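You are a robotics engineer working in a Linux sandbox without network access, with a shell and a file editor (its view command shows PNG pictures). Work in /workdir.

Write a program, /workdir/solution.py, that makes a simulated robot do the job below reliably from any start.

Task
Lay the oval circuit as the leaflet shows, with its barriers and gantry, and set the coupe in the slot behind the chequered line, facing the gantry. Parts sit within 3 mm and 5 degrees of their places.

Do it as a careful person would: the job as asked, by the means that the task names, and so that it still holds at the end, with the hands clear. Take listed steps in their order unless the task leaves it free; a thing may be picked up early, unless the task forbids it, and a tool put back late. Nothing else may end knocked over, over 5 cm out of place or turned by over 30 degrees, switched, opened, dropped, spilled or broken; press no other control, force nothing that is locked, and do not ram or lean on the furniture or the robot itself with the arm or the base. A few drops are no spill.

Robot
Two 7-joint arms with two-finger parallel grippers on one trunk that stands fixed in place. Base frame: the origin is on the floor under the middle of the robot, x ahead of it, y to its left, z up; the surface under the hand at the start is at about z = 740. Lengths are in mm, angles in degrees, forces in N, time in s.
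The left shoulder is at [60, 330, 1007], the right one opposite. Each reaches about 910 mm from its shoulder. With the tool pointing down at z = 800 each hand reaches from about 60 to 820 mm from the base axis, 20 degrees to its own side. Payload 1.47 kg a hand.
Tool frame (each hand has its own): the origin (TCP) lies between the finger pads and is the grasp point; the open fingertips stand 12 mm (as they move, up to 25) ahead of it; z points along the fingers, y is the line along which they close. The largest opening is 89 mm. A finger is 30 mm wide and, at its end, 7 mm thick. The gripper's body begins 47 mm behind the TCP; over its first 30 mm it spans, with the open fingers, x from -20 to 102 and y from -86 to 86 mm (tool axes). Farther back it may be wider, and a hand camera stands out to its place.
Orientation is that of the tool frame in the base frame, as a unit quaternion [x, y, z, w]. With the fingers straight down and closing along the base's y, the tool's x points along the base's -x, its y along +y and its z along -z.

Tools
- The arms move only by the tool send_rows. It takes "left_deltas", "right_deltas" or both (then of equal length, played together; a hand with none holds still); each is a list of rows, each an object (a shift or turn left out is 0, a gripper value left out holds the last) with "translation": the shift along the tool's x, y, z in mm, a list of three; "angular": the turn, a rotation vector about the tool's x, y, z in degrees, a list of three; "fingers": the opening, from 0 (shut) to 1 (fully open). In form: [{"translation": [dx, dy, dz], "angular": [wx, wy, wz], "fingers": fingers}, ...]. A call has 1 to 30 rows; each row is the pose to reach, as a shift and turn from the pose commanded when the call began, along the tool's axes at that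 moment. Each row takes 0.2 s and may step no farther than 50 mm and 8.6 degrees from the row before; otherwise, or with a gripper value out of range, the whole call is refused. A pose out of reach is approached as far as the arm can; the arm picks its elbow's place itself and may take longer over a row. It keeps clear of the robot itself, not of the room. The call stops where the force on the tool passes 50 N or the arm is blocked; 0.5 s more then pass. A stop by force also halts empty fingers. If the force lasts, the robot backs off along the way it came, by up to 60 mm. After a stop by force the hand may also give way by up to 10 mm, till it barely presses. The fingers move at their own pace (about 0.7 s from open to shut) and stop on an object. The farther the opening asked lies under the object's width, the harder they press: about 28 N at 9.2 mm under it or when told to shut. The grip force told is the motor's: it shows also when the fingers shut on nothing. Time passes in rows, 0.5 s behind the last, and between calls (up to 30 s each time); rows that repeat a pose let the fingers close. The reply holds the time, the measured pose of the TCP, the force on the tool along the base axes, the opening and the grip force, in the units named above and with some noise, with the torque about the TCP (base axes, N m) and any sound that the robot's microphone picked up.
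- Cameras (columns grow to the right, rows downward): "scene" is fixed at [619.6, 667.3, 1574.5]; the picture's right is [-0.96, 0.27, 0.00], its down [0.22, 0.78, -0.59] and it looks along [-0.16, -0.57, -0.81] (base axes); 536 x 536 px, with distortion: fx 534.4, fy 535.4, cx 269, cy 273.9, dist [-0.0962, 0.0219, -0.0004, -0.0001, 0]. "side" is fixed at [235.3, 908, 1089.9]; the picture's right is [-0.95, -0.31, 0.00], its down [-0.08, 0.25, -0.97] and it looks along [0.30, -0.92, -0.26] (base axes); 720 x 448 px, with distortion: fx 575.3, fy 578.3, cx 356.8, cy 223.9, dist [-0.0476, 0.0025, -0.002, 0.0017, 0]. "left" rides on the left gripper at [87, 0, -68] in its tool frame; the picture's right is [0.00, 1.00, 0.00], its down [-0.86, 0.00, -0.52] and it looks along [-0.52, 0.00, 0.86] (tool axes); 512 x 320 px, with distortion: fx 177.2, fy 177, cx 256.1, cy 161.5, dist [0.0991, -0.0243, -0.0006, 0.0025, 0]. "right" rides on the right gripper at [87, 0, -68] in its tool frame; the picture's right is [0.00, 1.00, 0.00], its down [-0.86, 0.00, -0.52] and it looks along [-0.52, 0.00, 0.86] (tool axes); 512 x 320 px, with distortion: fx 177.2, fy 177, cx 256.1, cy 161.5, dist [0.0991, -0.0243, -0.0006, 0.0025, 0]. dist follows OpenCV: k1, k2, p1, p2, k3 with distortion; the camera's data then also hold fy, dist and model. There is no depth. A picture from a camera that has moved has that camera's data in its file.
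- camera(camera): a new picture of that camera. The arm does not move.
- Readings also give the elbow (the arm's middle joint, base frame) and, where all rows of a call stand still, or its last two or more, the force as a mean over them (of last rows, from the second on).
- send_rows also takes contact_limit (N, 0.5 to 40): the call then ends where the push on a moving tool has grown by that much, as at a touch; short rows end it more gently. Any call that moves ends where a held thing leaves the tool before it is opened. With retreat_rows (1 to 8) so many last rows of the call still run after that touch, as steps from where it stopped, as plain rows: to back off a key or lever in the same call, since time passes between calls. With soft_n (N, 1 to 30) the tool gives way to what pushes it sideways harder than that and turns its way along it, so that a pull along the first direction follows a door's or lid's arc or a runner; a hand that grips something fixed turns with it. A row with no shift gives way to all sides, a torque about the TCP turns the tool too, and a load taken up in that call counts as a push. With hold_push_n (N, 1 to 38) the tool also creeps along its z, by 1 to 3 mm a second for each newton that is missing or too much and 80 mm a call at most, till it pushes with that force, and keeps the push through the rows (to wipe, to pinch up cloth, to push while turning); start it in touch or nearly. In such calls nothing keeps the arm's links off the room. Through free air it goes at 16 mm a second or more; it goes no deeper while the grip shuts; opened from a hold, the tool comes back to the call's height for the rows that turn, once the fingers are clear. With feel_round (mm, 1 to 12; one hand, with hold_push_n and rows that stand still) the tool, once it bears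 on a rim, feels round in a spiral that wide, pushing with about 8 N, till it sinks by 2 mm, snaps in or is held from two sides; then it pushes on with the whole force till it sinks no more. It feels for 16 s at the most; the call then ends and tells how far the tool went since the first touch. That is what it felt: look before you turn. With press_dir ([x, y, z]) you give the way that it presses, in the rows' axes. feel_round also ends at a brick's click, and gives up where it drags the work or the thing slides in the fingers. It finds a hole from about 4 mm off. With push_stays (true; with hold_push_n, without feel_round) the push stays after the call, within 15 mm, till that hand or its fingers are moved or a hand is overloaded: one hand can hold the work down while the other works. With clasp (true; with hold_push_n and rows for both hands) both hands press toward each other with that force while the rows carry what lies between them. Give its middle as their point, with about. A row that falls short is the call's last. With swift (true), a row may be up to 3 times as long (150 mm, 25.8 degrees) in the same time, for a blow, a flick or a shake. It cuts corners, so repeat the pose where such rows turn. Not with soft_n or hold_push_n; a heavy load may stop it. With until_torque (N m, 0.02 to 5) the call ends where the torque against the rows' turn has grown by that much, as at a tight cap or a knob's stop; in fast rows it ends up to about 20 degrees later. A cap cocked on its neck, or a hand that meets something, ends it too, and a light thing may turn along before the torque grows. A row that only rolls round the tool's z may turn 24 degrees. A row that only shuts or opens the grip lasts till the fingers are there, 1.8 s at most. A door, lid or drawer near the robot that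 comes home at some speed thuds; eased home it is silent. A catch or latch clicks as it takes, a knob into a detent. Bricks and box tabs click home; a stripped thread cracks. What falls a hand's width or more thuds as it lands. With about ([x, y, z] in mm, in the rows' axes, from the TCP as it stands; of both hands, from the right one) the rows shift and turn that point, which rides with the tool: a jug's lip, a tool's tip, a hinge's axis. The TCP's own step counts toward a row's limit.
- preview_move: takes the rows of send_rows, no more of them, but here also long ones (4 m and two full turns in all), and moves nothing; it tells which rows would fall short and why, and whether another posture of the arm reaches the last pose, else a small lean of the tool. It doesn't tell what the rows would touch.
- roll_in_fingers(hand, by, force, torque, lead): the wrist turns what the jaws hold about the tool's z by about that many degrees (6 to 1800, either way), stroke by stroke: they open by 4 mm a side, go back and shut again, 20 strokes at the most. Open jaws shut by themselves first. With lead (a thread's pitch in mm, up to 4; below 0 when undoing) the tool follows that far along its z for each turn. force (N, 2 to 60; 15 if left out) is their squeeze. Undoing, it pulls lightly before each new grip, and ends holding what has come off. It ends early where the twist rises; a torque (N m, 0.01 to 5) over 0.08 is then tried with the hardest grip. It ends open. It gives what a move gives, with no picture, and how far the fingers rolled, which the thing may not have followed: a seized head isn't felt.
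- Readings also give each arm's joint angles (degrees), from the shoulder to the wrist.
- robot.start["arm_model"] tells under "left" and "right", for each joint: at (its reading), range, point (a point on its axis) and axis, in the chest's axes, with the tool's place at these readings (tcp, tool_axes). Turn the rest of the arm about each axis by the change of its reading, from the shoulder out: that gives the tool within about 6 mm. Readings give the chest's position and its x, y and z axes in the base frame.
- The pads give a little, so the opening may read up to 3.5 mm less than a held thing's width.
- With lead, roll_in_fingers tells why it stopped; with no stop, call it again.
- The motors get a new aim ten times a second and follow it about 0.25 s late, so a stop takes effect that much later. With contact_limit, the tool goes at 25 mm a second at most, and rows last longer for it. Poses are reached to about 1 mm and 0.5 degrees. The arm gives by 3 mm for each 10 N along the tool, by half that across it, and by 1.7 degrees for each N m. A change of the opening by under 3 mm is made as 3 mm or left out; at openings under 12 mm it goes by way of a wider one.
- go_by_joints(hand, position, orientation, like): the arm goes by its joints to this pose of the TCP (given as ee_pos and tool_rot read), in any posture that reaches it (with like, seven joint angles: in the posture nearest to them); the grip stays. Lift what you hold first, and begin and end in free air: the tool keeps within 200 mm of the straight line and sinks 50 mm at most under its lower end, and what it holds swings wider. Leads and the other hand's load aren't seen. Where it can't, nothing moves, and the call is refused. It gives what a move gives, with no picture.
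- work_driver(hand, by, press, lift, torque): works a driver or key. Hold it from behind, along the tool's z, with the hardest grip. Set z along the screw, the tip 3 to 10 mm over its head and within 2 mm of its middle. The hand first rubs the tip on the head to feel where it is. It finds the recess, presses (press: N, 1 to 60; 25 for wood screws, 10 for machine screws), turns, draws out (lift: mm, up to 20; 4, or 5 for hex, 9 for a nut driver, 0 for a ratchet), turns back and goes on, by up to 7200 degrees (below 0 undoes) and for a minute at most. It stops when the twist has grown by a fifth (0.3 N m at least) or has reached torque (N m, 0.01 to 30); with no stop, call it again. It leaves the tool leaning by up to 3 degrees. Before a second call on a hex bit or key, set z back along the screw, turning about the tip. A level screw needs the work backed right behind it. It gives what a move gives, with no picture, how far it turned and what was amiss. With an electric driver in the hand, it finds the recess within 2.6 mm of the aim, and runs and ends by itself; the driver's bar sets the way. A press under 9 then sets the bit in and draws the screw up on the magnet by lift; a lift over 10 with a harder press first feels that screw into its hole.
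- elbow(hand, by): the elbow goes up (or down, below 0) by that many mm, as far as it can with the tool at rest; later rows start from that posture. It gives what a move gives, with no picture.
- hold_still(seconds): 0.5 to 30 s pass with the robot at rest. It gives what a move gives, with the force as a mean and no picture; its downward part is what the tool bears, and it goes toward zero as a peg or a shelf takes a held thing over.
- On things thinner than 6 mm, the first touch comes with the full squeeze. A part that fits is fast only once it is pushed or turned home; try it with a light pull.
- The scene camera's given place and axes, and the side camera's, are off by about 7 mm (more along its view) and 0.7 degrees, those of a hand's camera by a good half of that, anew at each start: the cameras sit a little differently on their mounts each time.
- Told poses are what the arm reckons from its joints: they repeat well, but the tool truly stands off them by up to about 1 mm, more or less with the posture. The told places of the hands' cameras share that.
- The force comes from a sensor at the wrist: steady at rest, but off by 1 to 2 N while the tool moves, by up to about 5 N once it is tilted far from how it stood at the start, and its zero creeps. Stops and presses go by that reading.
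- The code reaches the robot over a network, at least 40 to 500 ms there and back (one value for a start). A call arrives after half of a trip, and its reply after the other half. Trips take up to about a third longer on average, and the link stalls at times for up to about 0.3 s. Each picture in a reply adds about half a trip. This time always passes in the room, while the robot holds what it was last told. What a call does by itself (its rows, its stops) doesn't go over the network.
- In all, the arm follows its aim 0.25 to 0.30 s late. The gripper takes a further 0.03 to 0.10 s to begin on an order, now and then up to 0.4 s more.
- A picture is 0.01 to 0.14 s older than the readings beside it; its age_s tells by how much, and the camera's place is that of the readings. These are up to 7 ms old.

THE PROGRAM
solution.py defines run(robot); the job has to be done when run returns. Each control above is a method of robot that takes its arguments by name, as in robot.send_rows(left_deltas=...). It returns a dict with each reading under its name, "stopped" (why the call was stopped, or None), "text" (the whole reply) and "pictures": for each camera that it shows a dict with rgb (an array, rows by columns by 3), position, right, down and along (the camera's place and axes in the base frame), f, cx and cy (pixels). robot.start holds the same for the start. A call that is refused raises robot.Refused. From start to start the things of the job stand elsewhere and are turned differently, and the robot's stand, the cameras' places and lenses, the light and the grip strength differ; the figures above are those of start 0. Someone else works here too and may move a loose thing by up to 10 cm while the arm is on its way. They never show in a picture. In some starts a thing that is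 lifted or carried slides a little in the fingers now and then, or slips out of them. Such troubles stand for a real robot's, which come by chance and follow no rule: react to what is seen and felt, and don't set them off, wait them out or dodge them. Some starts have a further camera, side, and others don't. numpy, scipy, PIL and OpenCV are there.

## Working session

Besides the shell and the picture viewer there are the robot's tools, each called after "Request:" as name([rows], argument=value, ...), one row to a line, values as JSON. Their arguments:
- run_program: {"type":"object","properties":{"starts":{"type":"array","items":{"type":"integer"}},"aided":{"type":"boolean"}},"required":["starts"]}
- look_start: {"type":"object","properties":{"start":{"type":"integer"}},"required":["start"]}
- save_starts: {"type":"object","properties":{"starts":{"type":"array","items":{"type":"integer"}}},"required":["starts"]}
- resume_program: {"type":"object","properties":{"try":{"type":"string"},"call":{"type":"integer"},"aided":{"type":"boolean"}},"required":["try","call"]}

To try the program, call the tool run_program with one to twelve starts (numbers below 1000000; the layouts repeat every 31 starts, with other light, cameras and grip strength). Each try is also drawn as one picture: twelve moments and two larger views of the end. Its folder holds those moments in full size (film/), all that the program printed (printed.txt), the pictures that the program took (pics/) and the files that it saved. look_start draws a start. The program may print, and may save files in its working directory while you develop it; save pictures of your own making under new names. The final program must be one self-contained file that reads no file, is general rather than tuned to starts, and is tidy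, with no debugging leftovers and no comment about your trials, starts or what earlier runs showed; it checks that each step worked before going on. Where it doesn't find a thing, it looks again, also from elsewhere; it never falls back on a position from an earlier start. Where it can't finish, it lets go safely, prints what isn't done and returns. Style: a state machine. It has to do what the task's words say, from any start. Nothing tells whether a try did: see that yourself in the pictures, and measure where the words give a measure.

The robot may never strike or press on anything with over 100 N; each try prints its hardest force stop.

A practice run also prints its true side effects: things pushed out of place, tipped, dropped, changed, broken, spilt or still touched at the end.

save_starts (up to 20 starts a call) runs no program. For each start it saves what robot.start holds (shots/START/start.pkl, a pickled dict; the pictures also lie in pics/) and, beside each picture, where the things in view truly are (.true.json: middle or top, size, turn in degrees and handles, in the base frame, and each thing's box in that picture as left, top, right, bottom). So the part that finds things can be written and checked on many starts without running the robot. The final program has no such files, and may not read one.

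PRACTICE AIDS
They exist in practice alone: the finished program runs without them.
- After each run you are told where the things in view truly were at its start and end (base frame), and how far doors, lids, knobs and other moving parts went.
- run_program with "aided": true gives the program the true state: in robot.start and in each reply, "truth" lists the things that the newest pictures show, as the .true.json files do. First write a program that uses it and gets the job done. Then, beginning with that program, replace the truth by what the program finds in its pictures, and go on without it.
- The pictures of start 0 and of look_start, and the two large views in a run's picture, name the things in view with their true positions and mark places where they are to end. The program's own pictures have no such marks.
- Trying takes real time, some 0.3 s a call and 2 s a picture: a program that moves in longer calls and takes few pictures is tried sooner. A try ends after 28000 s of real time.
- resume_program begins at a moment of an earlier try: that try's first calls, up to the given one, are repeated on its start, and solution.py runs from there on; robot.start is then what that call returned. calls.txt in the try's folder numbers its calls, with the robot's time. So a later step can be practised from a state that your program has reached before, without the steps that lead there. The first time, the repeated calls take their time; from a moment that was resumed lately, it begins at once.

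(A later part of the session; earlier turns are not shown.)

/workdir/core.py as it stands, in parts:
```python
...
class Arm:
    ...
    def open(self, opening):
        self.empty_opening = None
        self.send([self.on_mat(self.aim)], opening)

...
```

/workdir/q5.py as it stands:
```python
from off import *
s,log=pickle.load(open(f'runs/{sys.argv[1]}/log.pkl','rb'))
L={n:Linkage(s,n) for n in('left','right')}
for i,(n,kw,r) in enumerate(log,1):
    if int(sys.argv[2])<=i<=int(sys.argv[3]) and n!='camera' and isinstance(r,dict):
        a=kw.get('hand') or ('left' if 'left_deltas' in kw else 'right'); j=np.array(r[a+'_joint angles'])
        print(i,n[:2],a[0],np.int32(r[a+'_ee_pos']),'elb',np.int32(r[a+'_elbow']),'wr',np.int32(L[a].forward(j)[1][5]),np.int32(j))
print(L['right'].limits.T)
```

Request:
run_program(starts=[180,182,183,184,185,155,158,160,162,165,167,178], aided=true)

```text
start 180: the program ran to its end; ended at 543 s after 349 calls; force stops 0; side effects: none; picture: runs/022_start180/film.png
truly, at the start (base frame, mm): curved track piece middle [395.0, -149.0, 755.0], turned -76.0 degrees; crash barrier middle [631.0, -215.0, 754.0], turned -90.0 degrees; curved track piece middle [338.0, 322.0, 755.0], turned -100.0 degrees; crash barrier middle [630.0, 165.0, 754.0], turned -90.0 degrees; curved track piece middle [471.0, -341.0, 755.0], turned -90.0 degrees; crash barrier middle [640.0, -407.0, 754.0], turned 18.0 degrees; curved track piece middle [471.0, 289.0, 755.0], turned -90.0 degrees; crash barrier middle [609.0, 334.0, 754.0], turned 104.0 degrees; short track piece middle [397.0, 25.0, 751.0], turned 52.0 degrees; short track piece middle [571.0, -155.0, 751.0], turned -91.0 degrees; start gantry middle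 [551.0, 326.0, 774.0], turned -10.0 degrees; racing coupe middle [565.0, -391.0, 759.0], turned -90.0 degrees; circuit work board middle [490.0, -25.0, 745.0], turned -90.0 degrees; terminal track middle [582.0, -25.0, 758.0], turned -90.0 degrees; circuit leaflet middle [795.0, -30.0, 873.0], turned -83.0 degrees
truly, at the end (base frame, mm): curved track piece middle [534.0, -142.0, 755.0], turned 45.0 degrees; crash barrier middle [406.0, -166.0, 764.0], turned -45.0 degrees; curved track piece middle [426.0, 92.0, 755.0], turned -135.0 degrees; crash barrier middle [405.0, 114.0, 764.0], turned -135.0 degrees; curved track piece middle [428.0, -145.0, 755.0], turned -45.0 degrees; crash barrier middle [555.0, -164.0, 764.0], turned 45.0 degrees; curved track piece middle [533.0, 94.0, 755.0], turned 135.0 degrees; crash barrier middle [555.0, 115.0, 764.0], turned 135.0 degrees; short track piece middle [395.0, 7.0, 751.0], turned -90.0 degrees; short track piece middle [395.0, -58.0, 751.0], turned -90.0 degrees; start gantry middle [566.0, -71.0, 784.0], turned -90.0 degrees; racing coupe middle [566.0, -13.0, 765.0], turned -90.0 degrees
The circuit is laid and the coupe is in its slot.

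start 182: the program ran to its end; ended at 1484 s after 765 calls; force stops 0; side effects: none; picture: runs/022_start182/film.png
truly, at the start (base frame, mm): curved track piece middle [442.0, -109.0, 755.0], turned -116.0 degrees; crash barrier middle [731.0, -215.0, 754.0], turned -90.0 degrees; curved track piece middle [475.0, 289.0, 755.0], turned -90.0 degrees; crash barrier middle [730.0, 165.0, 754.0], turned -90.0 degrees; curved track piece middle [491.0, -348.0, 755.0], turned 49.0 degrees; crash barrier middle [731.0, -360.0, 754.0], turned -90.0 degrees; curved track piece middle [571.0, 289.0, 755.0], turned -90.0 degrees; crash barrier middle [730.0, 310.0, 754.0], turned -90.0 degrees; short track piece middle [540.0, 127.0, 751.0], turned 116.0 degrees; short track piece middle [653.0, -225.0, 751.0], turned 91.0 degrees; start gantry middle [694.0, 332.0, 774.0], turned -171.0 degrees; racing coupe middle [658.0, -375.0, 759.0], turned -175.0 degrees; circuit work board middle [590.0, -25.0, 745.0], turned -90.0 degrees; terminal track middle [682.0, -25.0, 758.0], turned -90.0 degrees; circuit leaflet middle [900.0, -77.0, 873.0], turned -84.0 degrees
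truly, at the end (base frame, mm): curved track piece middle [634.0, -142.0, 755.0], turned 45.0 degrees; crash barrier middle [656.0, -164.0, 764.0], turned 45.0 degrees; curved track piece middle [526.0, 93.0, 755.0], turned -135.0 degrees; crash barrier middle [655.0, 115.0, 764.0], turned 135.0 degrees; curved track piece middle [528.0, -144.0, 755.0], turned -45.0 degrees; crash barrier middle [506.0, -165.0, 764.0], turned -45.0 degrees; curved track piece middle [633.0, 94.0, 755.0], turned 135.0 degrees; crash barrier middle [730.0, 310.0, 754.0], turned -90.0 degrees; short track piece middle [495.0, 8.0, 751.0], turned 90.0 degrees; short track piece middle [496.0, -58.0, 751.0], turned -90.0 degrees; start gantry middle [665.0, -70.0, 784.0], turned 90.0 degrees; racing coupe middle [666.0, -12.0, 764.0], turned -90.0 degrees
Setback with a coupe: it did not go in
Not done: near left barrier

start 183: the program ran to its end; ended at 752 s after 410 calls; force stops 0; side effects: none; picture: runs/022_start183/film.png
truly, at the start (base frame, mm): curved track piece middle [477.0, -389.0, 755.0], turned 76.0 degrees; crash barrier middle [731.0, -165.0, 754.0], turned -90.0 degrees; curved track piece middle [475.0, 339.0, 755.0], turned -90.0 degrees; crash barrier middle [730.0, 215.0, 754.0], turned -90.0 degrees; curved track piece middle [508.0, -28.0, 755.0], turned -27.0 degrees; crash barrier middle [751.0, -299.0, 753.0], turned -39.0 degrees; curved track piece middle [618.0, 173.0, 755.0], turned -9.0 degrees; crash barrier middle [730.0, 360.0, 754.0], turned -90.0 degrees; short track piece middle [449.0, 122.0, 751.0], turned -77.0 degrees; short track piece middle [623.0, -218.0, 751.0], turned 68.0 degrees; start gantry middle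 [665.0, 390.0, 774.0], turned 0.0 degrees; racing coupe middle [665.0, -341.0, 759.0], turned -90.0 degrees; circuit work board middle [590.0, 25.0, 745.0], turned -90.0 degrees; terminal track middle [682.0, 25.0, 758.0], turned -90.0 degrees
truly, at the end (base frame, mm): curved track piece middle [528.0, -94.0, 755.0], turned -45.0 degrees; crash barrier middle [655.0, -115.0, 764.0], turned 45.0 degrees; curved track piece middle [526.0, 143.0, 755.0], turned -135.0 degrees; crash barrier middle [655.0, 165.0, 764.0], turned 135.0 degrees; curved track piece middle [634.0, -92.0, 755.0], turned 45.0 degrees; crash barrier middle [752.0, -299.0, 753.0], turned -38.0 degrees; curved track piece middle [633.0, 144.0, 755.0], turned 135.0 degrees; crash barrier middle [506.0, -116.0, 764.0], turned -45.0 degrees; short track piece middle [495.0, 57.0, 751.0], turned 90.0 degrees; short track piece middle [495.0, -8.0, 751.0], turned 90.0 degrees; start gantry middle [665.0, -21.0, 784.0], turned -90.0 degrees; racing coupe middle [666.0, 40.0, 764.0], turned -90.0 degrees
Not done: near left barrier

start 184: the program ran to its end; ended at 665 s after 404 calls; force stops 0; side effects: none; picture: runs/022_start184/film.png
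truly, at the start (base frame, mm): curved track piece middle [452.0, -236.0, 755.0], turned 135.0 degrees; crash barrier middle [681.0, -65.0, 754.0], turned -90.0 degrees; curved track piece middle [442.0, 392.0, 755.0], turned -11.0 degrees; crash barrier middle [680.0, 315.0, 754.0], turned -90.0 degrees; curved track piece middle [422.0, -2.0, 755.0], turned 88.0 degrees; crash barrier middle [681.0, -210.0, 754.0], turned -90.0 degrees; curved track piece middle [443.0, 263.0, 755.0], turned -175.0 degrees; crash barrier middle [696.0, 483.0, 753.0], turned 19.0 degrees; short track piece middle [528.0, 524.0, 751.0], turned -174.0 degrees; short track piece middle [508.0, 67.0, 751.0], turned -79.0 degrees; start gantry middle [615.0, 490.0, 774.0], turned 0.0 degrees; racing coupe middle [613.0, -259.0, 759.0], turned -96.0 degrees; circuit work board middle [540.0, 125.0, 745.0], turned -90.0 degrees; terminal track middle [632.0, 125.0, 758.0], turned -90.0 degrees
truly, at the end (base frame, mm): curved track piece middle [477.0, 242.0, 755.0], turned -135.0 degrees; crash barrier middle [455.0, -15.0, 764.0], turned -45.0 degrees; curved track piece middle [478.0, 6.0, 755.0], turned -45.0 degrees; crash barrier middle [606.0, 265.0, 764.0], turned 135.0 degrees; curved track piece middle [584.0, 8.0, 755.0], turned 45.0 degrees; crash barrier middle [606.0, -14.0, 764.0], turned 45.0 degrees; curved track piece middle [583.0, 244.0, 755.0], turned 135.0 degrees; crash barrier middle [456.0, 264.0, 764.0], turned -135.0 degrees; short track piece middle [446.0, 92.0, 751.0], turned -90.0 degrees; short track piece middle [446.0, 157.0, 751.0], turned -90.0 degrees; start gantry middle [615.0, 79.0, 784.0], turned -90.0 degrees; racing coupe middle [615.0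, 137.0, 764.0], turned -90.0 degrees
The circuit is laid and the coupe is in its slot.

start 185: the program ran to its end; ended at 638 s after 394 calls; force stops 0; side effects: none; picture: runs/022_start185/film.png
truly, at the start (base frame, mm): curved track piece middle [408.0, -172.0, 755.0], turned 87.0 degrees; crash barrier middle [681.0, -115.0, 754.0], turned -90.0 degrees; curved track piece middle [473.0, 193.0, 755.0], turned 130.0 degrees; crash barrier middle [681.0, 265.0, 754.0], turned -90.0 degrees; curved track piece middle [521.0, -241.0, 755.0], turned -90.0 degrees; crash barrier middle [681.0, -260.0, 754.0], turned -90.0 degrees; curved track piece middle [434.0, 501.0, 755.0], turned 91.0 degrees; crash barrier middle [687.0, 478.0, 754.0], turned 111.0 degrees; short track piece middle [604.0, 272.0, 751.0], turned -85.0 degrees; short track piece middle [494.0, -7.0, 751.0], turned 57.0 degrees; start gantry middle [598.0, 457.0, 774.0], turned 0.0 degrees; racing coupe middle [616.0, -228.0, 757.0], turned 22.0 degrees; circuit work board middle [540.0, 75.0, 745.0], turned -90.0 degrees; terminal track middle [632.0, 75.0, 758.0], turned -90.0 degrees
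truly, at the end (base frame, mm): curved track piece middle [476.0, 192.0, 755.0], turned -134.0 degrees; crash barrier middle [456.0, -65.0, 764.0], turned -45.0 degrees; curved track piece middle [584.0, -43.0, 755.0], turned 45.0 degrees; crash barrier middle [605.0, 215.0, 764.0], turned 135.0 degrees; curved track piece middle [478.0, -44.0, 755.0], turned -45.0 degrees; crash barrier middle [605.0, -65.0, 764.0], turned 45.0 degrees; curved track piece middle [583.0, 194.0, 755.0], turned 135.0 degrees; crash barrier middle [455.0, 214.0, 764.0], turned -134.0 degrees; short track piece middle [445.0, 107.0, 751.0], turned 90.0 degrees; short track piece middle [445.0, 42.0, 751.0], turned -90.0 degrees; start gantry middle [616.0, 29.0, 784.0], turned 90.0 degrees; racing coupe middle [614.0, 88.0, 764.0], turned -89.0 degrees
The circuit is laid and the coupe is in its slot.

start 155: the program ran to its end; ended at 586 s after 361 calls; force stops 0; side effects: none; picture: runs/022_start155/film.png
truly, at the start (base frame, mm): curved track piece middle [425.0, -291.0, 755.0], turned -90.0 degrees; crash barrier middle [681.0, -165.0, 754.0], turned -90.0 degrees; curved track piece middle [390.0, 299.0, 755.0], turned 93.0 degrees; crash barrier middle [681.0, 215.0, 754.0], turned -90.0 degrees; curved track piece middle [521.0, -291.0, 755.0], turned -90.0 degrees; crash barrier middle [695.0, -319.0, 753.0], turned 170.0 degrees; curved track piece middle [521.0, 339.0, 755.0], turned -90.0 degrees; crash barrier middle [681.0, 360.0, 754.0], turned -90.0 degrees; short track piece middle [453.0, 152.0, 751.0], turned 112.0 degrees; short track piece middle [427.0, -110.0, 751.0], turned -50.0 degrees; start gantry middle [615.0, 390.0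, 774.0], turned 0.0 degrees; racing coupe middle [615.0, -341.0, 759.0], turned -90.0 degrees; circuit work board middle [540.0, 25.0, 745.0], turned -90.0 degrees; terminal track middle [632.0, 25.0, 758.0], turned -90.0 degrees
truly, at the end (base frame, mm): curved track piece middle [478.0, -94.0, 755.0], turned -45.0 degrees; crash barrier middle [606.0, -115.0, 764.0], turned 45.0 degrees; curved track piece middle [583.0, 144.0, 755.0], turned 135.0 degrees; crash barrier middle [605.0, 165.0, 764.0], turned 135.0 degrees; curved track piece middle [584.0, -92.0, 755.0], turned 45.0 degrees; crash barrier middle [455.0, 164.0, 764.0], turned -135.0 degrees; curved track piece middle [476.0, 142.0, 755.0], turned -135.0 degrees; crash barrier middle [456.0, -115.0, 764.0], turned -45.0 degrees; short track piece middle [445.0, 56.0, 751.0], turned -90.0 degrees; short track piece middle [445.0, -8.0, 751.0], turned -90.0 degrees; start gantry middle [615.0, -20.0, 784.0], turned -90.0 degrees; racing coupe middle [615.0, 37.0, 764.0], turned -89.0 degrees
The circuit is laid and the coupe is in its slot.

start 158: the program ran to its end; ended at 615 s after 381 calls; force stops 0; side effects: none; picture: runs/022_start158/film.png
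truly, at the start (base frame, mm): curved track piece middle [416.0, -323.0, 755.0], turned 92.0 degrees; crash barrier middle [668.0, -326.0, 754.0], turned 13.0 degrees; curved track piece middle [465.0, -8.0, 755.0], turned -56.0 degrees; crash barrier middle [680.0, 115.0, 754.0], turned -90.0 degrees; curved track piece middle [521.0, -391.0, 755.0], turned -90.0 degrees; crash barrier middle [681.0, -410.0, 754.0], turned -90.0 degrees; curved track piece middle [433.0, 349.0, 755.0], turned 117.0 degrees; crash barrier middle [675.0, 314.0, 754.0], turned 121.0 degrees; short track piece middle [406.0, 138.0, 751.0], turned 104.0 degrees; short track piece middle [595.0, -229.0, 751.0], turned -62.0 degrees; start gantry middle [596.0, 265.0, 774.0], turned -149.0 degrees; racing coupe middle [615.0, -430.0, 761.0], turned -130.0 degrees; circuit work board middle [540.0, -75.0, 745.0], turned -90.0 degrees; terminal track middle [632.0, -75.0, 758.0], turned -90.0 degrees; circuit leaflet middle [827.0, 43.0, 873.0], turned -93.0 degrees
truly, at the end (base frame, mm): curved track piece middle [476.0, 43.0, 755.0], turned -136.0 degrees; crash barrier middle [606.0, -215.0, 764.0], turned 44.0 degrees; curved track piece middle [585.0, -192.0, 755.0], turned 44.0 degrees; crash barrier middle [456.0, 66.0, 764.0], turned -136.0 degrees; curved track piece middle [478.0, -193.0, 755.0], turned -45.0 degrees; crash barrier middle [456.0, -215.0, 764.0], turned -45.0 degrees; curved track piece middle [583.0, 44.0, 755.0], turned 135.0 degrees; crash barrier middle [606.0, 64.0, 764.0], turned 135.0 degrees; short track piece middle [445.0, -43.0, 751.0], turned 90.0 degrees; short track piece middle [445.0, -107.0, 751.0], turned -90.0 degrees; start gantry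 middle [617.0, -121.0, 784.0], turned -90.0 degrees; racing coupe middle [617.0, -63.0, 764.0], turned -89.0 degrees; circuit work board middle [540.0, -75.0, 745.0], turned -90.0 degrees
A barrier slipped out of the fingers.
The circuit is laid and the coupe is in its slot.

start 160: the program ran to its end; ended at 587 s after 352 calls; force stops 0; side effects: none; picture: runs/022_start160/film.png
truly, at the start (base frame, mm): curved track piece middle [340.0, -315.0, 755.0], turned 86.0 degrees; crash barrier middle [631.0, -115.0, 754.0], turned -90.0 degrees; curved track piece middle [342.0, 482.0, 755.0], turned -83.0 degrees; crash barrier middle [630.0, 265.0, 754.0], turned -90.0 degrees; curved track piece middle [448.0, -347.0, 755.0], turned -104.0 degrees; crash barrier middle [631.0, -260.0, 754.0], turned -90.0 degrees; curved track piece middle [502.0, 490.0, 755.0], turned -91.0 degrees; crash barrier middle [634.0, 457.0, 754.0], turned 71.0 degrees; short track piece middle [518.0, 213.0, 751.0], turned -159.0 degrees; short track piece middle [559.0, -123.0, 751.0], turned -173.0 degrees; start gantry middle [565.0, 440.0, 774.0], turned 0.0 degrees; racing coupe middle [565.0, -291.0, 759.0], turned -90.0 degrees; circuit work board middle [490.0, 75.0, 745.0], turned -90.0 degrees; terminal track middle [582.0, 75.0, 758.0], turned -90.0 degrees; circuit leaflet middle [784.0, 125.0, 873.0], turned -86.0 degrees
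truly, at the end (base frame, mm): curved track piece middle [534.0, -42.0, 755.0], turned 45.0 degrees; crash barrier middle [556.0, -65.0, 764.0], turned 45.0 degrees; curved track piece middle [427.0, 193.0, 755.0], turned -135.0 degrees; crash barrier middle [556.0, 215.0, 764.0], turned 135.0 degrees; curved track piece middle [428.0, -43.0, 755.0], turned -45.0 degrees; crash barrier middle [405.0, -65.0, 764.0], turned -45.0 degrees; curved track piece middle [533.0, 194.0, 755.0], turned 135.0 degrees; crash barrier middle [406.0, 216.0, 764.0], turned -135.0 degrees; short track piece middle [395.0, 108.0, 751.0], turned -90.0 degrees; short track piece middle [395.0, 43.0, 751.0], turned -90.0 degrees; start gantry middle [565.0, 29.0, 784.0], turned -90.0 degrees; racing coupe middle [566.0, 87.0, 764.0], turned -90.0 degrees
The circuit is laid and the coupe is in its slot.

start 162: the program ran to its end; ended at 615 s after 343 calls; force stops 0; side effects: none; picture: runs/022_start162/film.png
truly, at the start (base frame, mm): curved track piece middle [444.0, -356.0, 755.0], turned -115.0 degrees; crash barrier middle [667.0, -73.0, 754.0], turned -59.0 degrees; curved track piece middle [417.0, 440.0, 755.0], turned 88.0 degrees; crash barrier middle [681.0, 265.0, 754.0], turned -90.0 degrees; curved track piece middle [481.0, -26.0, 755.0], turned 106.0 degrees; crash barrier middle [681.0, -260.0, 754.0], turned -90.0 degrees; curved track piece middle [482.0, 181.0, 755.0], turned 117.0 degrees; crash barrier middle [689.0, 465.0, 754.0], turned -158.0 degrees; short track piece middle [545.0, 402.0, 751.0], turned -159.0 degrees; short track piece middle [585.0, -174.0, 751.0], turned -178.0 degrees; start gantry middle [615.0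, 440.0, 774.0], turned 0.0 degrees; racing coupe middle [615.0, -291.0, 759.0], turned -90.0 degrees; circuit work board middle [540.0, 75.0, 745.0], turned -90.0 degrees; terminal track middle [632.0, 75.0, 758.0], turned -90.0 degrees; circuit leaflet middle [840.0, 116.0, 873.0], turned -98.0 degrees
truly, at the end (base frame, mm): curved track piece middle [478.0, -43.0, 755.0], turned -45.0 degrees; crash barrier middle [606.0, -64.0, 764.0], turned 45.0 degrees; curved track piece middle [477.0, 193.0, 755.0], turned -135.0 degrees; crash barrier middle [605.0, 215.0, 764.0], turned 135.0 degrees; curved track piece middle [584.0, -42.0, 755.0], turned 45.0 degrees; crash barrier middle [456.0, -64.0, 764.0], turned -45.0 degrees; curved track piece middle [583.0, 194.0, 755.0], turned 135.0 degrees; crash barrier middle [456.0, 215.0, 764.0], turned -135.0 degrees; short track piece middle [445.0, 108.0, 751.0], turned -90.0 degrees; short track piece middle [445.0, 43.0, 751.0], turned -90.0 degrees; start gantry middle [616.0, 29.0, 784.0], turned -90.0 degrees; racing coupe middle [616.0, 88.0, 764.0], turned -90.0 degrees
A curve slipped out of the fingers.
The circuit is laid and the coupe is in its slot.

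start 165: the program ran to its end; ended at 546 s after 363 calls; force stops 0; side effects: none; picture: runs/022_start165/film.png
truly, at the start (base frame, mm): curved track piece middle [558.0, 29.0, 755.0], turned 171.0 degrees; crash barrier middle [781.0, -65.0, 754.0], turned -90.0 degrees; curved track piece middle [573.0, 302.0, 755.0], turned -175.0 degrees; crash barrier middle [781.0, 315.0, 754.0], turned -90.0 degrees; curved track piece middle [675.0, -136.0, 755.0], turned 3.0 degrees; crash barrier middle [770.0, -242.0, 754.0], turned 100.0 degrees; curved track piece middle [502.0, 497.0, 755.0], turned -59.0 degrees; crash barrier middle [781.0, 460.0, 754.0], turned -90.0 degrees; short track piece middle [637.0, 171.0, 751.0], turned 103.0 degrees; short track piece middle [539.0, -296.0, 751.0], turned 93.0 degrees; start gantry middle [715.0, 490.0, 774.0], turned 0.0 degrees; racing coupe middle [697.0, -289.0, 757.0], turned -106.0 degrees; circuit work board middle [640.0, 125.0, 745.0], turned -90.0 degrees
truly, at the end (base frame, mm): curved track piece middle [683.0, 7.0, 755.0], turned 45.0 degrees; crash barrier middle [555.0, -15.0, 764.0], turned -45.0 degrees; curved track piece middle [683.0, 244.0, 755.0], turned 135.0 degrees; crash barrier middle [705.0, 264.0, 764.0], turned 135.0 degrees; curved track piece middle [577.0, 6.0, 755.0], turned -45.0 degrees; crash barrier middle [704.0, -15.0, 764.0], turned 46.0 degrees; curved track piece middle [576.0, 242.0, 755.0], turned -135.0 degrees; crash barrier middle [556.0, 265.0, 764.0], turned -135.0 degrees; short track piece middle [545.0, 157.0, 751.0], turned 90.0 degrees; short track piece middle [545.0, 92.0, 751.0], turned 90.0 degrees; start gantry middle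 [714.0, 79.0, 784.0], turned -90.0 degrees; racing coupe middle [715.0, 138.0, 764.0], turned -91.0 degrees
   STOP 1 stopped (right hand): the arm was blocked (forearm on something outside); the commanded pose is now the measured one
   STOP 4 stopped (right hand): the arm was blocked (forearm on something outside); the commanded pose is now the measured one
The circuit is laid and the coupe is in its slot.

start 167: the program ran to its end; ended at 779 s after 420 calls; force stops 0; side effects: none; picture: runs/022_start167/film.png
truly, at the start (base frame, mm): curved track piece middle [440.0, -185.0, 755.0], turned -104.0 degrees; crash barrier middle [729.0, -21.0, 754.0], turned -73.0 degrees; curved track piece middle [525.0, 253.0, 755.0], turned -52.0 degrees; crash barrier middle [730.0, 315.0, 754.0], turned -90.0 degrees; curved track piece middle [605.0, -69.0, 755.0], turned 4.0 degrees; crash barrier middle [741.0, -274.0, 754.0], turned -105.0 degrees; curved track piece middle [571.0, 439.0, 755.0], turned -90.0 degrees; crash barrier middle [742.0, 443.0, 754.0], turned -49.0 degrees; short track piece middle [465.0, 503.0, 751.0], turned 149.0 degrees; short track piece middle [551.0, 111.0, 751.0], turned 88.0 degrees; start gantry middle [665.0, 490.0, 774.0], turned 0.0 degrees; racing coupe middle [671.0, -228.0, 759.0], turned 6.0 degrees; circuit work board middle [590.0, 125.0, 745.0], turned -90.0 degrees; terminal track middle [682.0, 125.0, 758.0], turned -90.0 degrees
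truly, at the end (base frame, mm): curved track piece middle [528.0, 6.0, 755.0], turned -45.0 degrees; crash barrier middle [505.0, -14.0, 764.0], turned -45.0 degrees; curved track piece middle [632.0, 244.0, 755.0], turned 135.0 degrees; crash barrier middle [505.0, 265.0, 764.0], turned -135.0 degrees; curved track piece middle [635.0, 8.0, 755.0], turned 45.0 degrees; crash barrier middle [656.0, -14.0, 764.0], turned 45.0 degrees; curved track piece middle [526.0, 243.0, 755.0], turned -135.0 degrees; crash barrier middle [655.0, 266.0, 764.0], turned 135.0 degrees; short track piece middle [495.0, 158.0, 751.0], turned 90.0 degrees; short track piece middle [495.0, 93.0, 751.0], turned 90.0 degrees; start gantry middle [665.0, 79.0, 784.0], turned -90.0 degrees; racing coupe middle [666.0, 138.0, 764.0], turned -90.0 degrees
A curve slipped out of the fingers.
A curve slipped out of the fingers.
A barrier slipped out of the fingers.
The circuit is laid and the coupe is in its slot.

start 178: the program ran to its end; ended at 672 s after 363 calls; force stops 0; side effects: none; picture: runs/022_start178/film.png
truly, at the start (base frame, mm): curved track piece middle [504.0, -464.0, 755.0], turned 82.0 degrees; crash barrier middle [781.0, -265.0, 754.0], turned -90.0 degrees; curved track piece middle [525.0, 239.0, 755.0], turned -90.0 degrees; crash barrier middle [762.0, 182.0, 754.0], turned 102.0 degrees; curved track piece middle [529.0, -179.0, 755.0], turned 78.0 degrees; crash barrier middle [781.0, -410.0, 754.0], turned -90.0 degrees; curved track piece middle [621.0, 239.0, 755.0], turned -90.0 degrees; crash barrier middle [783.0, 314.0, 754.0], turned 36.0 degrees; short track piece middle [586.0, 59.0, 751.0], turned 149.0 degrees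; short track piece middle [688.0, -341.0, 751.0], turned -103.0 degrees; start gantry middle [715.0, 290.0, 774.0], turned 0.0 degrees; racing coupe middle [715.0, -441.0, 759.0], turned -90.0 degrees; circuit work board middle [640.0, -75.0, 745.0], turned -90.0 degrees
truly, at the end (base frame, mm): curved track piece middle [578.0, -194.0, 755.0], turned -45.0 degrees; crash barrier middle [706.0, -215.0, 764.0], turned 45.0 degrees; curved track piece middle [577.0, 42.0, 755.0], turned -135.0 degrees; crash barrier middle [706.0, 65.0, 764.0], turned 135.0 degrees; curved track piece middle [684.0, -192.0, 755.0], turned 45.0 degrees; crash barrier middle [556.0, -215.0, 764.0], turned -45.0 degrees; curved track piece middle [683.0, 44.0, 755.0], turned 135.0 degrees; crash barrier middle [555.0, 64.0, 764.0], turned -135.0 degrees; short track piece middle [546.0, -43.0, 751.0], turned 90.0 degrees; short track piece middle [546.0, -108.0, 751.0], turned -90.0 degrees; start gantry middle [715.0, -121.0, 784.0], turned 90.0 degrees; racing coupe middle [716.0, -62.0, 764.0], turned -90.0 degrees
The circuit is laid and the coupe is in its slot.
```

```bash
cd /workdir && python sm.py 022; for k in 182 183; do echo "#### $k"; grep -E '==|SETBACK|LOSE|search|retry|divert|inspect|found' runs/022_start$k/trace.txt | sed -E 's/-?0\.00/0/g' | cut -c1-140; done; python q5.py 022_start165 1 8; head -20 runs/022_start165/trace.txt
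```

```text
155 calls 361 appr 15 pecks 13 slip 0 lose 0 setb 0 retry 0 divert 0 amiss 0 | OK  shorttr d1.5 a0 t0; crashba d1.5 a0 t0
158 calls 381 appr 14 pecks 22 slip 1 lose 1 setb 0 retry 1 divert 0 amiss 0 | OK  curvedtr d2.2 a1 t0; racingco d2.2 a1 t0
160 calls 352 appr 14 pecks 13 slip 0 lose 0 setb 0 retry 0 divert 0 amiss 0 | OK  crashba d1.5 a0 t0; curvedtr d1.4 a0 t0
162 calls 343 appr 13 pecks 14 slip 1 lose 1 setb 0 retry 0 divert 0 amiss 0 | OK  crashba d2.0 a0 t0; crashba d1.5 a0 t0
165 calls 363 appr 13 pecks 20 slip 0 lose 0 setb 0 retry 0 divert 0 amiss 0 | OK  crashba d1.5 a1 t0; crashba d1.5 a0 t0
167 calls 420 appr 20 pecks 13 slip 3 lose 4 setb 0 retry 0 divert 0 amiss 0 | OK  curvedtr d2.2 a0 t0; crashba d1.5 a0 t0
178 calls 363 appr 14 pecks 17 slip 0 lose 0 setb 0 retry 0 divert 0 amiss 0 | OK  crashba d1.5 a0 t0; crashba d1.5 a0 t0
180 calls 349 appr 14 pecks 14 slip 0 lose 0 setb 0 retry 0 divert 0 amiss 0 | BAD racingco d1.6 a0 t3; curvedtr d2.2 a0 t0
182 calls 765 appr 27 pecks 31 slip 0 lose 11 setb 1 retry 2 divert 1 amiss 0 | BAD crashba d150.4 a90 t0; crashba d1.5 a0 t0
183 calls 410 appr 14 pecks 14 slip 0 lose 1 setb 0 retry 0 divert 1 amiss 0 | BAD crashba d150.4 a90 t0; racingco d2.4 a0 t0
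184 calls 404 appr 16 pecks 16 slip 0 lose 0 setb 0 retry 0 divert 1 amiss 0 | OK  crashba d2.0 a0 t0; crashba d1.5 a0 t0
185 calls 394 appr 16 pecks 14 slip 0 lose 1 setb 0 retry 0 divert 1 amiss 0 | OK  crashba d1.5 a1 t0; crashba d1.5 a0 t0
#### 182
    found terminal track [75.2 0.21 0.03 -90.0 0 0.01]
    found curve [-28.9 315.4 -0.01 -90.1 0 0.01]
    found curve [-124.9 315.4 0.01 -90.0 0.01 0]
    found curve [-91.9 -330.0 0.01 49.2 0 0]
    found curve [-156.0 -78.8 0.02 -115.9 -0.01 -0.01]
    found short straight [-49.9 152.4 -0.01 115.6 0 0]
    found short straight [63.2 -200.0 0 90.7 0 -0.01]
    found coupe [68.9 -350.0 4.70 -175.0 2.05 0.31]
    found gantry [104.3 357.4 0 9.06 0 0]
    found barrier [133.2 -189.7 0 -90.0 0 0]
    found barrier [133.3 190.4 0 -90.0 0 0]
    found barrier [133.3 -334.6 0 -90.0 0 0]
    found barrier [-175.2 68.3 13.5 89.5 -3.51 -80.0]
== 18 approach right short straight at [63.2 -200.0 0 90.7 0 -0.01] -> [50.0 -225.0 0] lean 0 open 74
== 36 approach right curve at [-156.0 -78.8 0.02 -115.9 -0.01 -0.01] -> far right curve lean 0 open 76
== 63 approach left short straight at [-49.9 152.4 -0.01 115.6 0 0] -> [75.0 250.0 45.0] lean 0 open 74
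== 80 approach left curve at [-28.9 315.4 -0.01 -90.1 0 0.01] -> far left curve lean 0 open 76
== 103 approach right curve at [-91.9 -330.0 0.01 49.2 0 0] -> near right curve lean 0 open 76
== 126 approach left curve at [-124.9 315.4 0.01 -90.0 0.01 0] -> near left curve lean 0 open 76
== 149 approach right short straight at [49.9 -225.2 0 -0.03 0 0] -> right short straight lean 0 open 74
== 174 approach left short straight at [75.1 249.4 0.01 45.2 0 0] -> left short straight lean 0 open 74
== 206 approach right barrier at [133.2 -189.7 0 -90.0 0 0] -> far right barrier lean 0 open 21
== 229 approach left barrier at [133.3 190.4 0 -90.0 0 0] -> far left barrier lean 0 open 21
== 252 approach right barrier at [133.3 -334.6 0 -90.0 0 0] -> near right barrier lean 0 open 21
== 276 approach left barrier at [-175.2 68.3 13.5 89.5 -3.51 -80.0] -> [-125.0 200.0 90.0] lean 90 open 34
    LOSE barrier [-175.2 68.3 13.5 89.5 -3.51 -80.0]
    search barrier 1 2 4s [-193.9 108.1 -6.11 -90.3 -3.21 89.0]
== 283 approach right barrier at [-193.9 108.1 -6.11 -90.3 -3.21 89.0] -> [-125.0 200.0 -135.0] lean 55 open 28
    LOSE barrier [-193.9 108.1 -6.11 -90.3 -3.21 89.0]
    search barrier 1 2 19s
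    search barrier 1 10 36s [-181.8 -11.3 15.9 94.0 7.18 -61.1]
== 307 approach right barrier at [-181.8 -11.3 15.9 94.0 7.18 -61.1] -> [-125.0 -200.0 90.0] lean 90 open 34
    LOSE barrier [-181.8 -11.3 15.9 94.0 7.18 -61.1]
    search barrier 1 2 12s
    search barrier 1 10 34s
    search barrier 1 22 16s [-175.2 307.1 14.4 89.7 -0.88 -82.6]
== 359 approach left barrier at [-175.2 307.1 14.4 89.7 -0.88 -82.6] -> [-125.0 300.0 90.0] lean 90 open 34
    LOSE barrier [-175.2 307.1 14.4 89.7 -0.88 -82.6]
    search barrier 1 2 4s
    search barrier 1 10 34s
    search barrier 1 22 17s [-187.0 -409.2 3.90 -99.4 14.2 55.0]
== 408 approach right barrier at [-187.0 -409.2 3.90 -99.4 14.2 55.0] -> [-125.0 -375.0 -45.0] lean 55 open 28
    LOSE barrier [-187.0 -409.2 3.90 -99.4 14.2 55.0]
    search barrier 1 2 9s
    search barrier 1 10 11s [-175.2 71.0 13.5 89.4 -4.02 -80.6]
== 435 approach left barrier at [-175.2 71.0 13.5 89.4 -4.02 -80.6] -> [-125.0 200.0 90.0] lean 90 open 34
    LOSE barrier [-175.2 71.0 13.5 89.4 -4.02 -80.6]
    search barrier 1 2 4s [-194.2 110.9 -7.17 -90.9 -0.26 85.2]
== 441 approach left barrier at [-194.2 110.9 -7.17 -90.9 -0.26 85.2] -> [-100.0 225.0 180.0] lean 55 open 28
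    LOSE barrier [-194.2 110.9 -7.17 -90.9 -0.26 85.2]
    search barrier 1 2 1s [-178.3 77.8 23.0 89.6 -7.54 -87.9]
== 447 approach left barrier at [-178.3 77.8 23.0 89.6 -7.54 -87.9] -> [-125.0 200.0 90.0] lean 90 open 34
== 451 approach left barrier at [-173.2 83.0 41.2 89.9 0.13 -73.1] -> [-125.0 200.0 90.0] lean 90 open 34
    LOSE barrier [-173.2 83.0 41.2 89.9 0.13 -73.1]
    search barrier 1 2 9s
    search barrier 1 10 31s
    search barrier 1 22 32s [-189.6 -461.3 1.20 -95.9 0 90.0]
== 500 approach right barrier at [-189.6 -461.3 1.20 -95.9 0 90.0] -> [-100.0 -375.0 0] lean 90 open 28
    LOSE barrier [-189.6 -461.3 1.20 -95.9 0 90.0]
    search barrier 1 2 7s
    search barrier 1 10 11s [-175.1 124.9 12.8 89.2 -6.73 -77.7]
== 524 approach left barrier at [-175.1 124.9 12.8 89.2 -6.73 -77.7] -> [-125.0 200.0 90.0] lean 90 open 34
    LOSE barrier [-175.1 124.9 12.8 89.2 -6.73 -77.7]
    search barrier 1 2 2s [-178.4 120.4 24.0 89.8 -7.65 -84.2]
== 530 approach left barrier at [-178.4 120.4 24.0 89.8 -7.65 -84.2] -> [-125.0 200.0 90.0] lean 90 open 34
    LOSE barrier [-178.4 120.4 24.0 89.8 -7.65 -84.2]
    search barrier 1 2 2s [-195.0 57.2 9.01 90.0 0.95 -91.5]
== 536 approach left barrier at [-195.0 57.2 9.01 90.0 0.95 -91.5] -> [-125.0 200.0 90.0] lean 90 open 34
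== 540 approach left gantry at [104.3 357.4 0 9.06 0 0] -> gantry lean 10 open 74
== 563 approach right coupe at [68.9 -350.0 4.70 -175.0 2.05 0.31] -> coupe lean 0 open 51
604 retry
639 retry
    SETBACK it did not go in
640 divert
== 665 approach right coupe at [-0.27 24.3 1.13 -89.6 -3.47 0.09] -> coupe lean 0 open 51
692 inspect
721 inspect
752 inspect
#### 183
    found terminal track [75.1 0.07 0.02 -90.0 -0.01 0.01]
    found curve [-124.9 315.4 0.02 -90.1 0.01 0]
    found curve [-86.8 -61.7 -0.44 -27.1 -0.18 0.19]
    found curve [26.2 138.3 0.02 -9.20 -0.01 -0.01]
    found curve [-103.9 -416.8 0.06 75.5 0 0]
    found short straight [-140.8 97.4 0.01 102.8 0 -0.01]
    found short straight [33.2 -243.0 0 68.3 0 0]
    found coupe [75.2 -366.2 4.90 -90.6 -0.41 0.02]
    found gantry [75.3 365.4 0 -0.06 0 0]
    found barrier [133.2 -189.9 0 -90.0 0 0]
    found barrier [133.3 190.4 0 -90.1 0 0]
    found barrier [133.4 335.3 0 -90.0 0 0]
    found barrier [-176.3 252.7 10.5 93.2 -1.41 -65.5]
== 18 approach right curve at [-86.8 -61.7 -0.44 -27.1 -0.18 0.19] -> far right curve lean 0 open 76
== 40 approach left curve at [26.2 138.3 0.02 -9.20 -0.01 -0.01] -> far left curve lean 0 open 76
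== 64 approach right curve at [-103.9 -416.8 0.06 75.5 0 0] -> near right curve lean 0 open 76
== 93 approach left short straight at [-140.8 97.4 0.01 102.8 0 -0.01] -> [-25.0 250.0 -135.0] lean 0 open 74
== 111 approach left curve at [-124.9 315.4 0.02 -90.1 0.01 0] -> near left curve lean 0 open 76
== 135 approach right short straight at [33.2 -243.0 0 68.3 0 0] -> right short straight lean 0 open 74
== 160 approach left short straight at [-24.5 249.3 0.02 -135.1 0 -0.01] -> left short straight lean 0 open 74
== 192 approach right barrier at [133.2 -189.9 0 -90.0 0 0] -> far right barrier lean 0 open 21
== 215 approach left barrier at [133.3 190.4 0 -90.1 0 0] -> far left barrier lean 0 open 21
== 238 approach left barrier at [133.4 335.3 0 -90.0 0 0] -> near right barrier lean 0 open 21
== 259 approach left barrier at [-176.3 252.7 10.5 93.2 -1.41 -65.5] -> [-125.0 250.0 -45.0] lean 90 open 34
== 263 approach left gantry at [75.3 365.4 0 -0.06 0 0] -> gantry lean 10 open 74
== 285 approach right coupe at [75.2 -366.2 4.90 -90.6 -0.41 0.02] -> coupe lean 16 open 51
298 divert
    LOSE coupe [0.08 25.7 0 -90.0 0 0]
    search coupe 1 2 3s [-2.33 3.18 1.08 -81.3 -3.16 -0.12]
== 310 approach left coupe at [-2.33 3.18 1.08 -81.3 -3.16 -0.12] -> coupe lean 0 open 51
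337 inspect
366 inspect
396 inspect
1 go r [ 379 -188 1081] elb [  -1 -378 1293] wr [ 313 -226 1327] [ 33 -25  -8 122  -2  82 -43]
2 go l [559 339 880] elb [ 169  328 1283] wr [ 483  336 1127] [  2  11  -3 117   0  50 166]
4 go r [ 375 -212 1077] elb [ -15 -377 1291] wr [ 308 -244 1324] [ 28 -27  -6 124  -2  83 -13]
5 go l [696 338 881] elb [ 279  326 1207] wr [ 620  334 1128] [  1  37  -3  78   2  64 166]
7 go r [ 330 -330 1049] elb [ -94 -327 1260] wr [ 254 -328 1295] [  0 -41   0 138   0  83 154]
8 go l [636 463 881] elb [ 238  370 1241] wr [ 562  445 1128] [-12  27   0  93   0  58  76]
[[-175. -116. -175.   -3. -175.  -95. -175.]
 [ 175.  118.  175.  181.  175.  178.  175.]]
0 locate_mat
0 survey
    found terminal track [75.2 0.07 0.03 -90.0 -0.01 0.01]
    found curve [35.2 -270.9 0.01 2.62 -0.01 -0.00]
    found curve [-146.8 368.2 0.08 -58.4 0.02 0.01]
    found curve [-79.8 -85.7 0.02 170.8 -0.00 -0.00]
    found curve [-66.8 187.3 -0.02 -174.7 0.01 0.01]
    found short straight [-101.0 -420.7 0.04 92.9 -0.00 0.00]
    found short straight [-2.89 46.4 -0.00 102.7 0.00 -0.00]
    found coupe [57.1 -412.5 2.54 -105.4 8.79 -0.92]
    found gantry [75.3 365.4 0.00 -0.13 0.00 0.00]
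    found barrier [133.3 -190.0 0.00 -90.0 0.00 0.00]
    found barrier [137.2 -365.7 0.00 99.7 -0.00 -0.00]
    found barrier [132.9 190.1 0.00 -90.1 -0.00 0.00]
    found barrier [133.3 335.2 0.00 -90.1 0.00 0.00]
20 choose
== 20 approach right curve at [-79.8 -85.7 0.02 170.8 -0.00 -0.00] -> far right curve lean 10 open 76
    refresh curve 0.89 [-0.03 0.10 -0.00 0.00 0.00 0.10]
    examine curve 0.85 17864 [-79.9 -85.8 0.01 170.9 0.00 0.00] [0.01 0.08 -0.00 0.00 0.01 0.10]
24 grasp
```

```bash
cd /workdir && python - <<'EOF'
import pickle,numpy as np,glob
s,log=pickle.load(open('runs/022_start165/log.pkl','rb'))
print(s['right_ee_pos'],s['right_joint angles'],s['right_elbow'])
for i in (0,3,6): print(log[i][1]); print(log[i][2]['text'][:900]); print()
for k in range(31):
    s=pickle.load(open(f'shots/{k}/start.pkl','rb'))
    import json
    b=[t for f in glob.glob(f'shots/{k}/pics/*.true.json') for t in (lambda j: j if isinstance(j,list) else j.get('things',[]))(json.load(open(f))) if 'board' in t['name']]
    print(k,b[0]['centre'][:2] if b else None,s['right_ee_pos'],np.round(s['right_joint angles']),s['right_elbow'])
EOF
```

```text
[377.2, -104.3, 1088.8] [50.4, -17.6, -12.5, 114.4, -3.8, 82.8, -141.0] [43.0, -368.1, 1302.1]
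{'hand': 'right', 'position': [330.0, -330.0, 1050.0], 'like': [0.028840572251095316, -41.594028821786935, 0.0, 138.52435640563874, -0.010439864413019324, 83.06950271070572, 155.0239422918404], 'orientation': [-0.21643961393810288, 0.9762960071199334, 1.3253104020899328e-17, 5.97808890069884e-17]}
t: 3.6
left_ee_pos: [397.8, 236.9, 1042.7]
left_tool_rot: [0.0, 1.0, 0.0, 0.0]
left_force: [0.1, 0.0, 0.1]
left_moment: [0.0, 0.01, 0.01]
left_opening: 88.9
left_gripper_force: 0.0
left_joint angles: [75.5, -39.2, -44.5, 127.1, -26.5, 83.9, -138.7]
left_elbow: [57.0, 490.1, 1258.0]
right_ee_pos: [379.2, -188.9, 1081.2]
right_tool_rot: [0.821, 0.571, 0.0, -0.009]
right_force: [0.3, 0.3, 0.0]
right_moment: [-0.03, 0.06, 0.0]
right_opening: 88.9
right_gripper_force: 0.0
right_joint angles: [33.6, -25.3, -8.1, 122.3, -2.5, 82.9, -43.2]
right_elbow: [-1.1, -378.8, 1293.8]
the right forearm leant on something, up to 20 N
chest position: [0.1, 0.2, 1006.8]
chest axes: [[1.0, 0.0, -0.0001], [0.0, 1.0, -0.0002], [0.0001, 0.0002, 1.0]]
stops so far: 1
stopped (right hand): the arm was blocked (forearm on something outside); the commanded pose is now the measured one

{'hand': 'right', 'position': [330.00000000000006, -329.99999999999994, 1049.9999999999998], 'like': [0.028840572251120567, -41.59402882178691, 0.0, 138.52435640563877, -0.010439864413024857, 83.06950271070568, 155.0239422918404], 'orientation': [-0.2164396139381029, 0.9762960071199334, 1.3253104020899328e-17, 5.97808890069884e-17]}
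t: 12.5
left_ee_pos: [559.6, 339.5, 880.7]
left_tool_rot: [0.105, 0.994, 0.001, -0.001]
left_force: [0.0, 0.0, 0.2]
left_moment: [0.01, 0.01, 0.01]
left_opening: 88.9
left_gripper_force: 0.1
left_joint angles: [2.1, 11.4, -3.2, 117.8, 0.6, 50.9, 166.5]
left_elbow: [169.0, 328.9, 1283.9]
right_ee_pos: [375.8, -212.3, 1077.6]
right_tool_rot: [0.95, 0.311, -0.004, -0.007]
right_force: [0.1, 0.0, 0.2]
right_moment: [0.0, 0.02, 0.0]
right_opening: 88.9
right_gripper_force: 0.1
right_joint angles: [28.5, -27.4, -6.6, 124.5, -2.2, 83.1, -13.4]
right_elbow: [-15.0, -377.0, 1291.0]
the right forearm leant on something, up to 28 N
chest position: [-0.0, 0.2, 1006.8]
chest axes: [[1.0, 0.0, 0.0], [0.0, 1.0, -0.0003], [0.0, 0.0003, 1.0]]
stops so far: 2
stopped (right hand): the arm was blocked (forearm on something outside); the commanded pose is now the measured one

{'hand': 'right', 'position': [329.99999999999994, -330.0, 1050.0], 'like': [0.02884057225113786, -41.59402882178695, 0.0, 138.5243564056388, -0.010439864413026216, 83.0695027107057, 155.0239422918404], 'orientation': [-0.21643961393810288, 0.9762960071199333, 1.3253104020899326e-17, 5.978088900698841e-17]}
t: 18.3
left_ee_pos: [696.1, 338.1, 881.2]
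left_tool_rot: [0.105, 0.995, 0.002, -0.001]
left_force: [-0.1, 0.1, 0.0]
left_moment: [-0.01, -0.01, 0.01]
left_opening: 88.9
left_gripper_force: 0.1
left_joint angles: [1.9, 37.2, -3.6, 78.9, 2.2, 64.0, 166.0]
left_elbow: [278.9, 326.0, 1209.1]
right_ee_pos: [330.1, -330.1, 1049.7]
right_tool_rot: [-0.217, 0.976, -0.002, -0.001]
right_force: [-0.1, -0.1, 0.2]
right_moment: [0.03, -0.01, 0.01]
right_opening: 88.9
right_gripper_force: 0.0
right_joint angles: [-0.8, -41.6, 0.7, 138.6, 0.3, 83.0, 154.6]
right_elbow: [-94.9, -327.0, 1260.8]
the right forearm leant on something, up to 11 N
chest position: [-0.0, 0.0, 1006.8]
chest axes: [[1.0, 0.0, 0.0], [0.0, 1.0, 0.0], [0.0, 0.0, 1.0]]
stops so far: 2

0 [540.0, 25.0] [427.4, -178.3, 1025.4] [  82.  -26.  -50.  123.  -20.   76. -140.] [86.2, -433.9, 1284.9]
1 [590.0, -25.0] [420.4, -193.8, 1046.8] [  82.  -31.  -48.  121.  -23.   81. -138.] [81.9, -454.0, 1277.1]
2 [540.0, 75.0] [377.0, -104.7, 1067.4] [  48.  -18.  -11.  118.   -3.   79. -142.] [40.0, -367.1, 1302.1]
3 [540.0, -75.0] [427.1, -178.0, 1035.6] [  82.  -26.  -49.  121.  -20.   78. -140.] [84.9, -434.0, 1285.0]
4 [590.0, 25.0] [450.5, -104.8, 990.1] [  30.   -4.   -0.  118.    0.   66. -150.] [86.2, -315.1, 1302.9]
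5 [490.0, 75.0] [385.2, -71.1, 1066.9] [  37.  -12.    2.  114.    0.   79. -142.] [50.1, -335.9, 1303.9]
6 [490.0, -25.0] [441.8, -139.4, 1014.8] [  83.  -17.  -51.  119.  -13.   72. -142.] [94.9, -386.0, 1297.0]
7 [540.0, 75.0] [416.7, -200.8, 1074.2] [  61.  -24.  -33.  118.  -13.   82. -148.] [46.9, -411.9, 1292.9]
8 [590.0, 75.0] [451.4, -101.5, 1036.0] [  30.   -5.   -0.  111.    0.   74. -150.] [82.9, -317.0, 1303.2]
9 [590.0, 75.0] [388.4, -53.5, 1068.3] [  36.  -10.    4.  111.    1.   79. -140.] [59.0, -325.9, 1305.2]
10 [640.0, 125.0] [448.1, -114.7, 1014.9] [  37.   -6.   -7.  116.   -1.   70. -150.] [79.0, -323.9, 1304.0]
11 [490.0, 25.0] [452.7, -97.4, 1017.0] [  26.   -4.    4.  113.    0.   71. -150.] [86.0, -313.1, 1303.0]
12 [590.0, 125.0] [460.6, -43.9, 1043.4] [  29.    2.    7.  101.   -0.   76. -144.] [113.8, -293.1, 1297.0]
13 [590.0, 75.0] [388.2, -49.5, 1061.6] [  36.   -9.    4.  111.    1.   78. -140.] [61.2, -324.0, 1305.0]
14 [540.0, 75.0] [457.4, -69.8, 1011.2] [  28.   -0.    5.  110.    0.   70. -147.] [102.0, -301.9, 1300.0]
15 [590.0, -75.0] [414.3, -269.7, 1095.0] [  86.  -45.  -49.  116.  -33.   97. -137.] [87.0, -517.0, 1237.0]
16 [540.0, -75.0] [394.8, -241.1, 1076.7] [  76.  -40.  -43.  122.  -26.   89. -139.] [56.9, -492.1, 1256.8]
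17 [640.0, 125.0] [385.6, -67.3, 1064.6] [  38.  -12.    1.  114.    0.   78. -141.] [53.0, -335.0, 1305.1]
18 [490.0, -25.0] [384.6, -257.6, 1095.4] [  75.  -42.  -40.  121.  -26.   94. -139.] [49.0, -502.0, 1250.0]
19 [590.0, -25.0] [406.8, -219.7, 1087.6] [  79.  -35.  -44.  118.  -23.   89. -139.] [69.0, -471.1, 1268.9]
20 [490.0, 75.0] [443.2, -134.1, 998.1] [  53.   -9.  -24.  121.   -4.   68. -150.] [76.9, -344.0, 1304.1]
21 [590.0, 75.0] [439.4, -145.4, 990.4] [  84.  -17.  -52.  123.  -15.   68. -142.] [95.0, -390.0, 1295.9]
22 [590.0, -75.0] [376.6, -269.4, 1092.0] [  73.  -45.  -40.  122.  -27.   95. -139.] [41.0, -510.0, 1242.8]
23 [640.0, -75.0] [480.3, -283.2, 1024.1] [  70.  -20.  -55.  118.  -17.   74. -159.] [75.1, -415.1, 1292.2]
24 [640.0, 75.0] [587.1, -306.8, 988.4] [ 66.  32. -79.  99.  32.  76. 160.] [174.1, -202.9, 1250.9]
25 [490.0, -25.0] [474.5, -183.2, 986.4] [ 102.  -27.  -72.  120.  -27.   72. -139.] [133.9, -436.9, 1275.0]
26 [590.0, 125.0] [532.3, -17.1, 1044.0] [  14.   19.   25.   81.   -8.   81. -141.] [193.0, -275.0, 1267.7]
27 [590.0, -25.0] [445.1, -126.8, 1027.0] [  47.   -9.  -18.  116.   -3.   72. -150.] [75.0, -337.9, 1303.9]
28 [590.0, 25.0] [501.4, -311.0, 986.1] [  84.  -24.  -72.  119.  -25.   70. -158.] [98.0, -441.2, 1281.0]
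29 [540.0, 125.0] [459.8, -53.3, 988.3] [  27.    2.    8.  111.   -0.   67. -145.] [114.1, -295.1, 1297.9]
30 [540.0, 75.0] [450.6, -102.9, 994.5] [  26.   -4.    4.  117.    0.   67. -150.] [85.0, -313.2, 1303.0]
```

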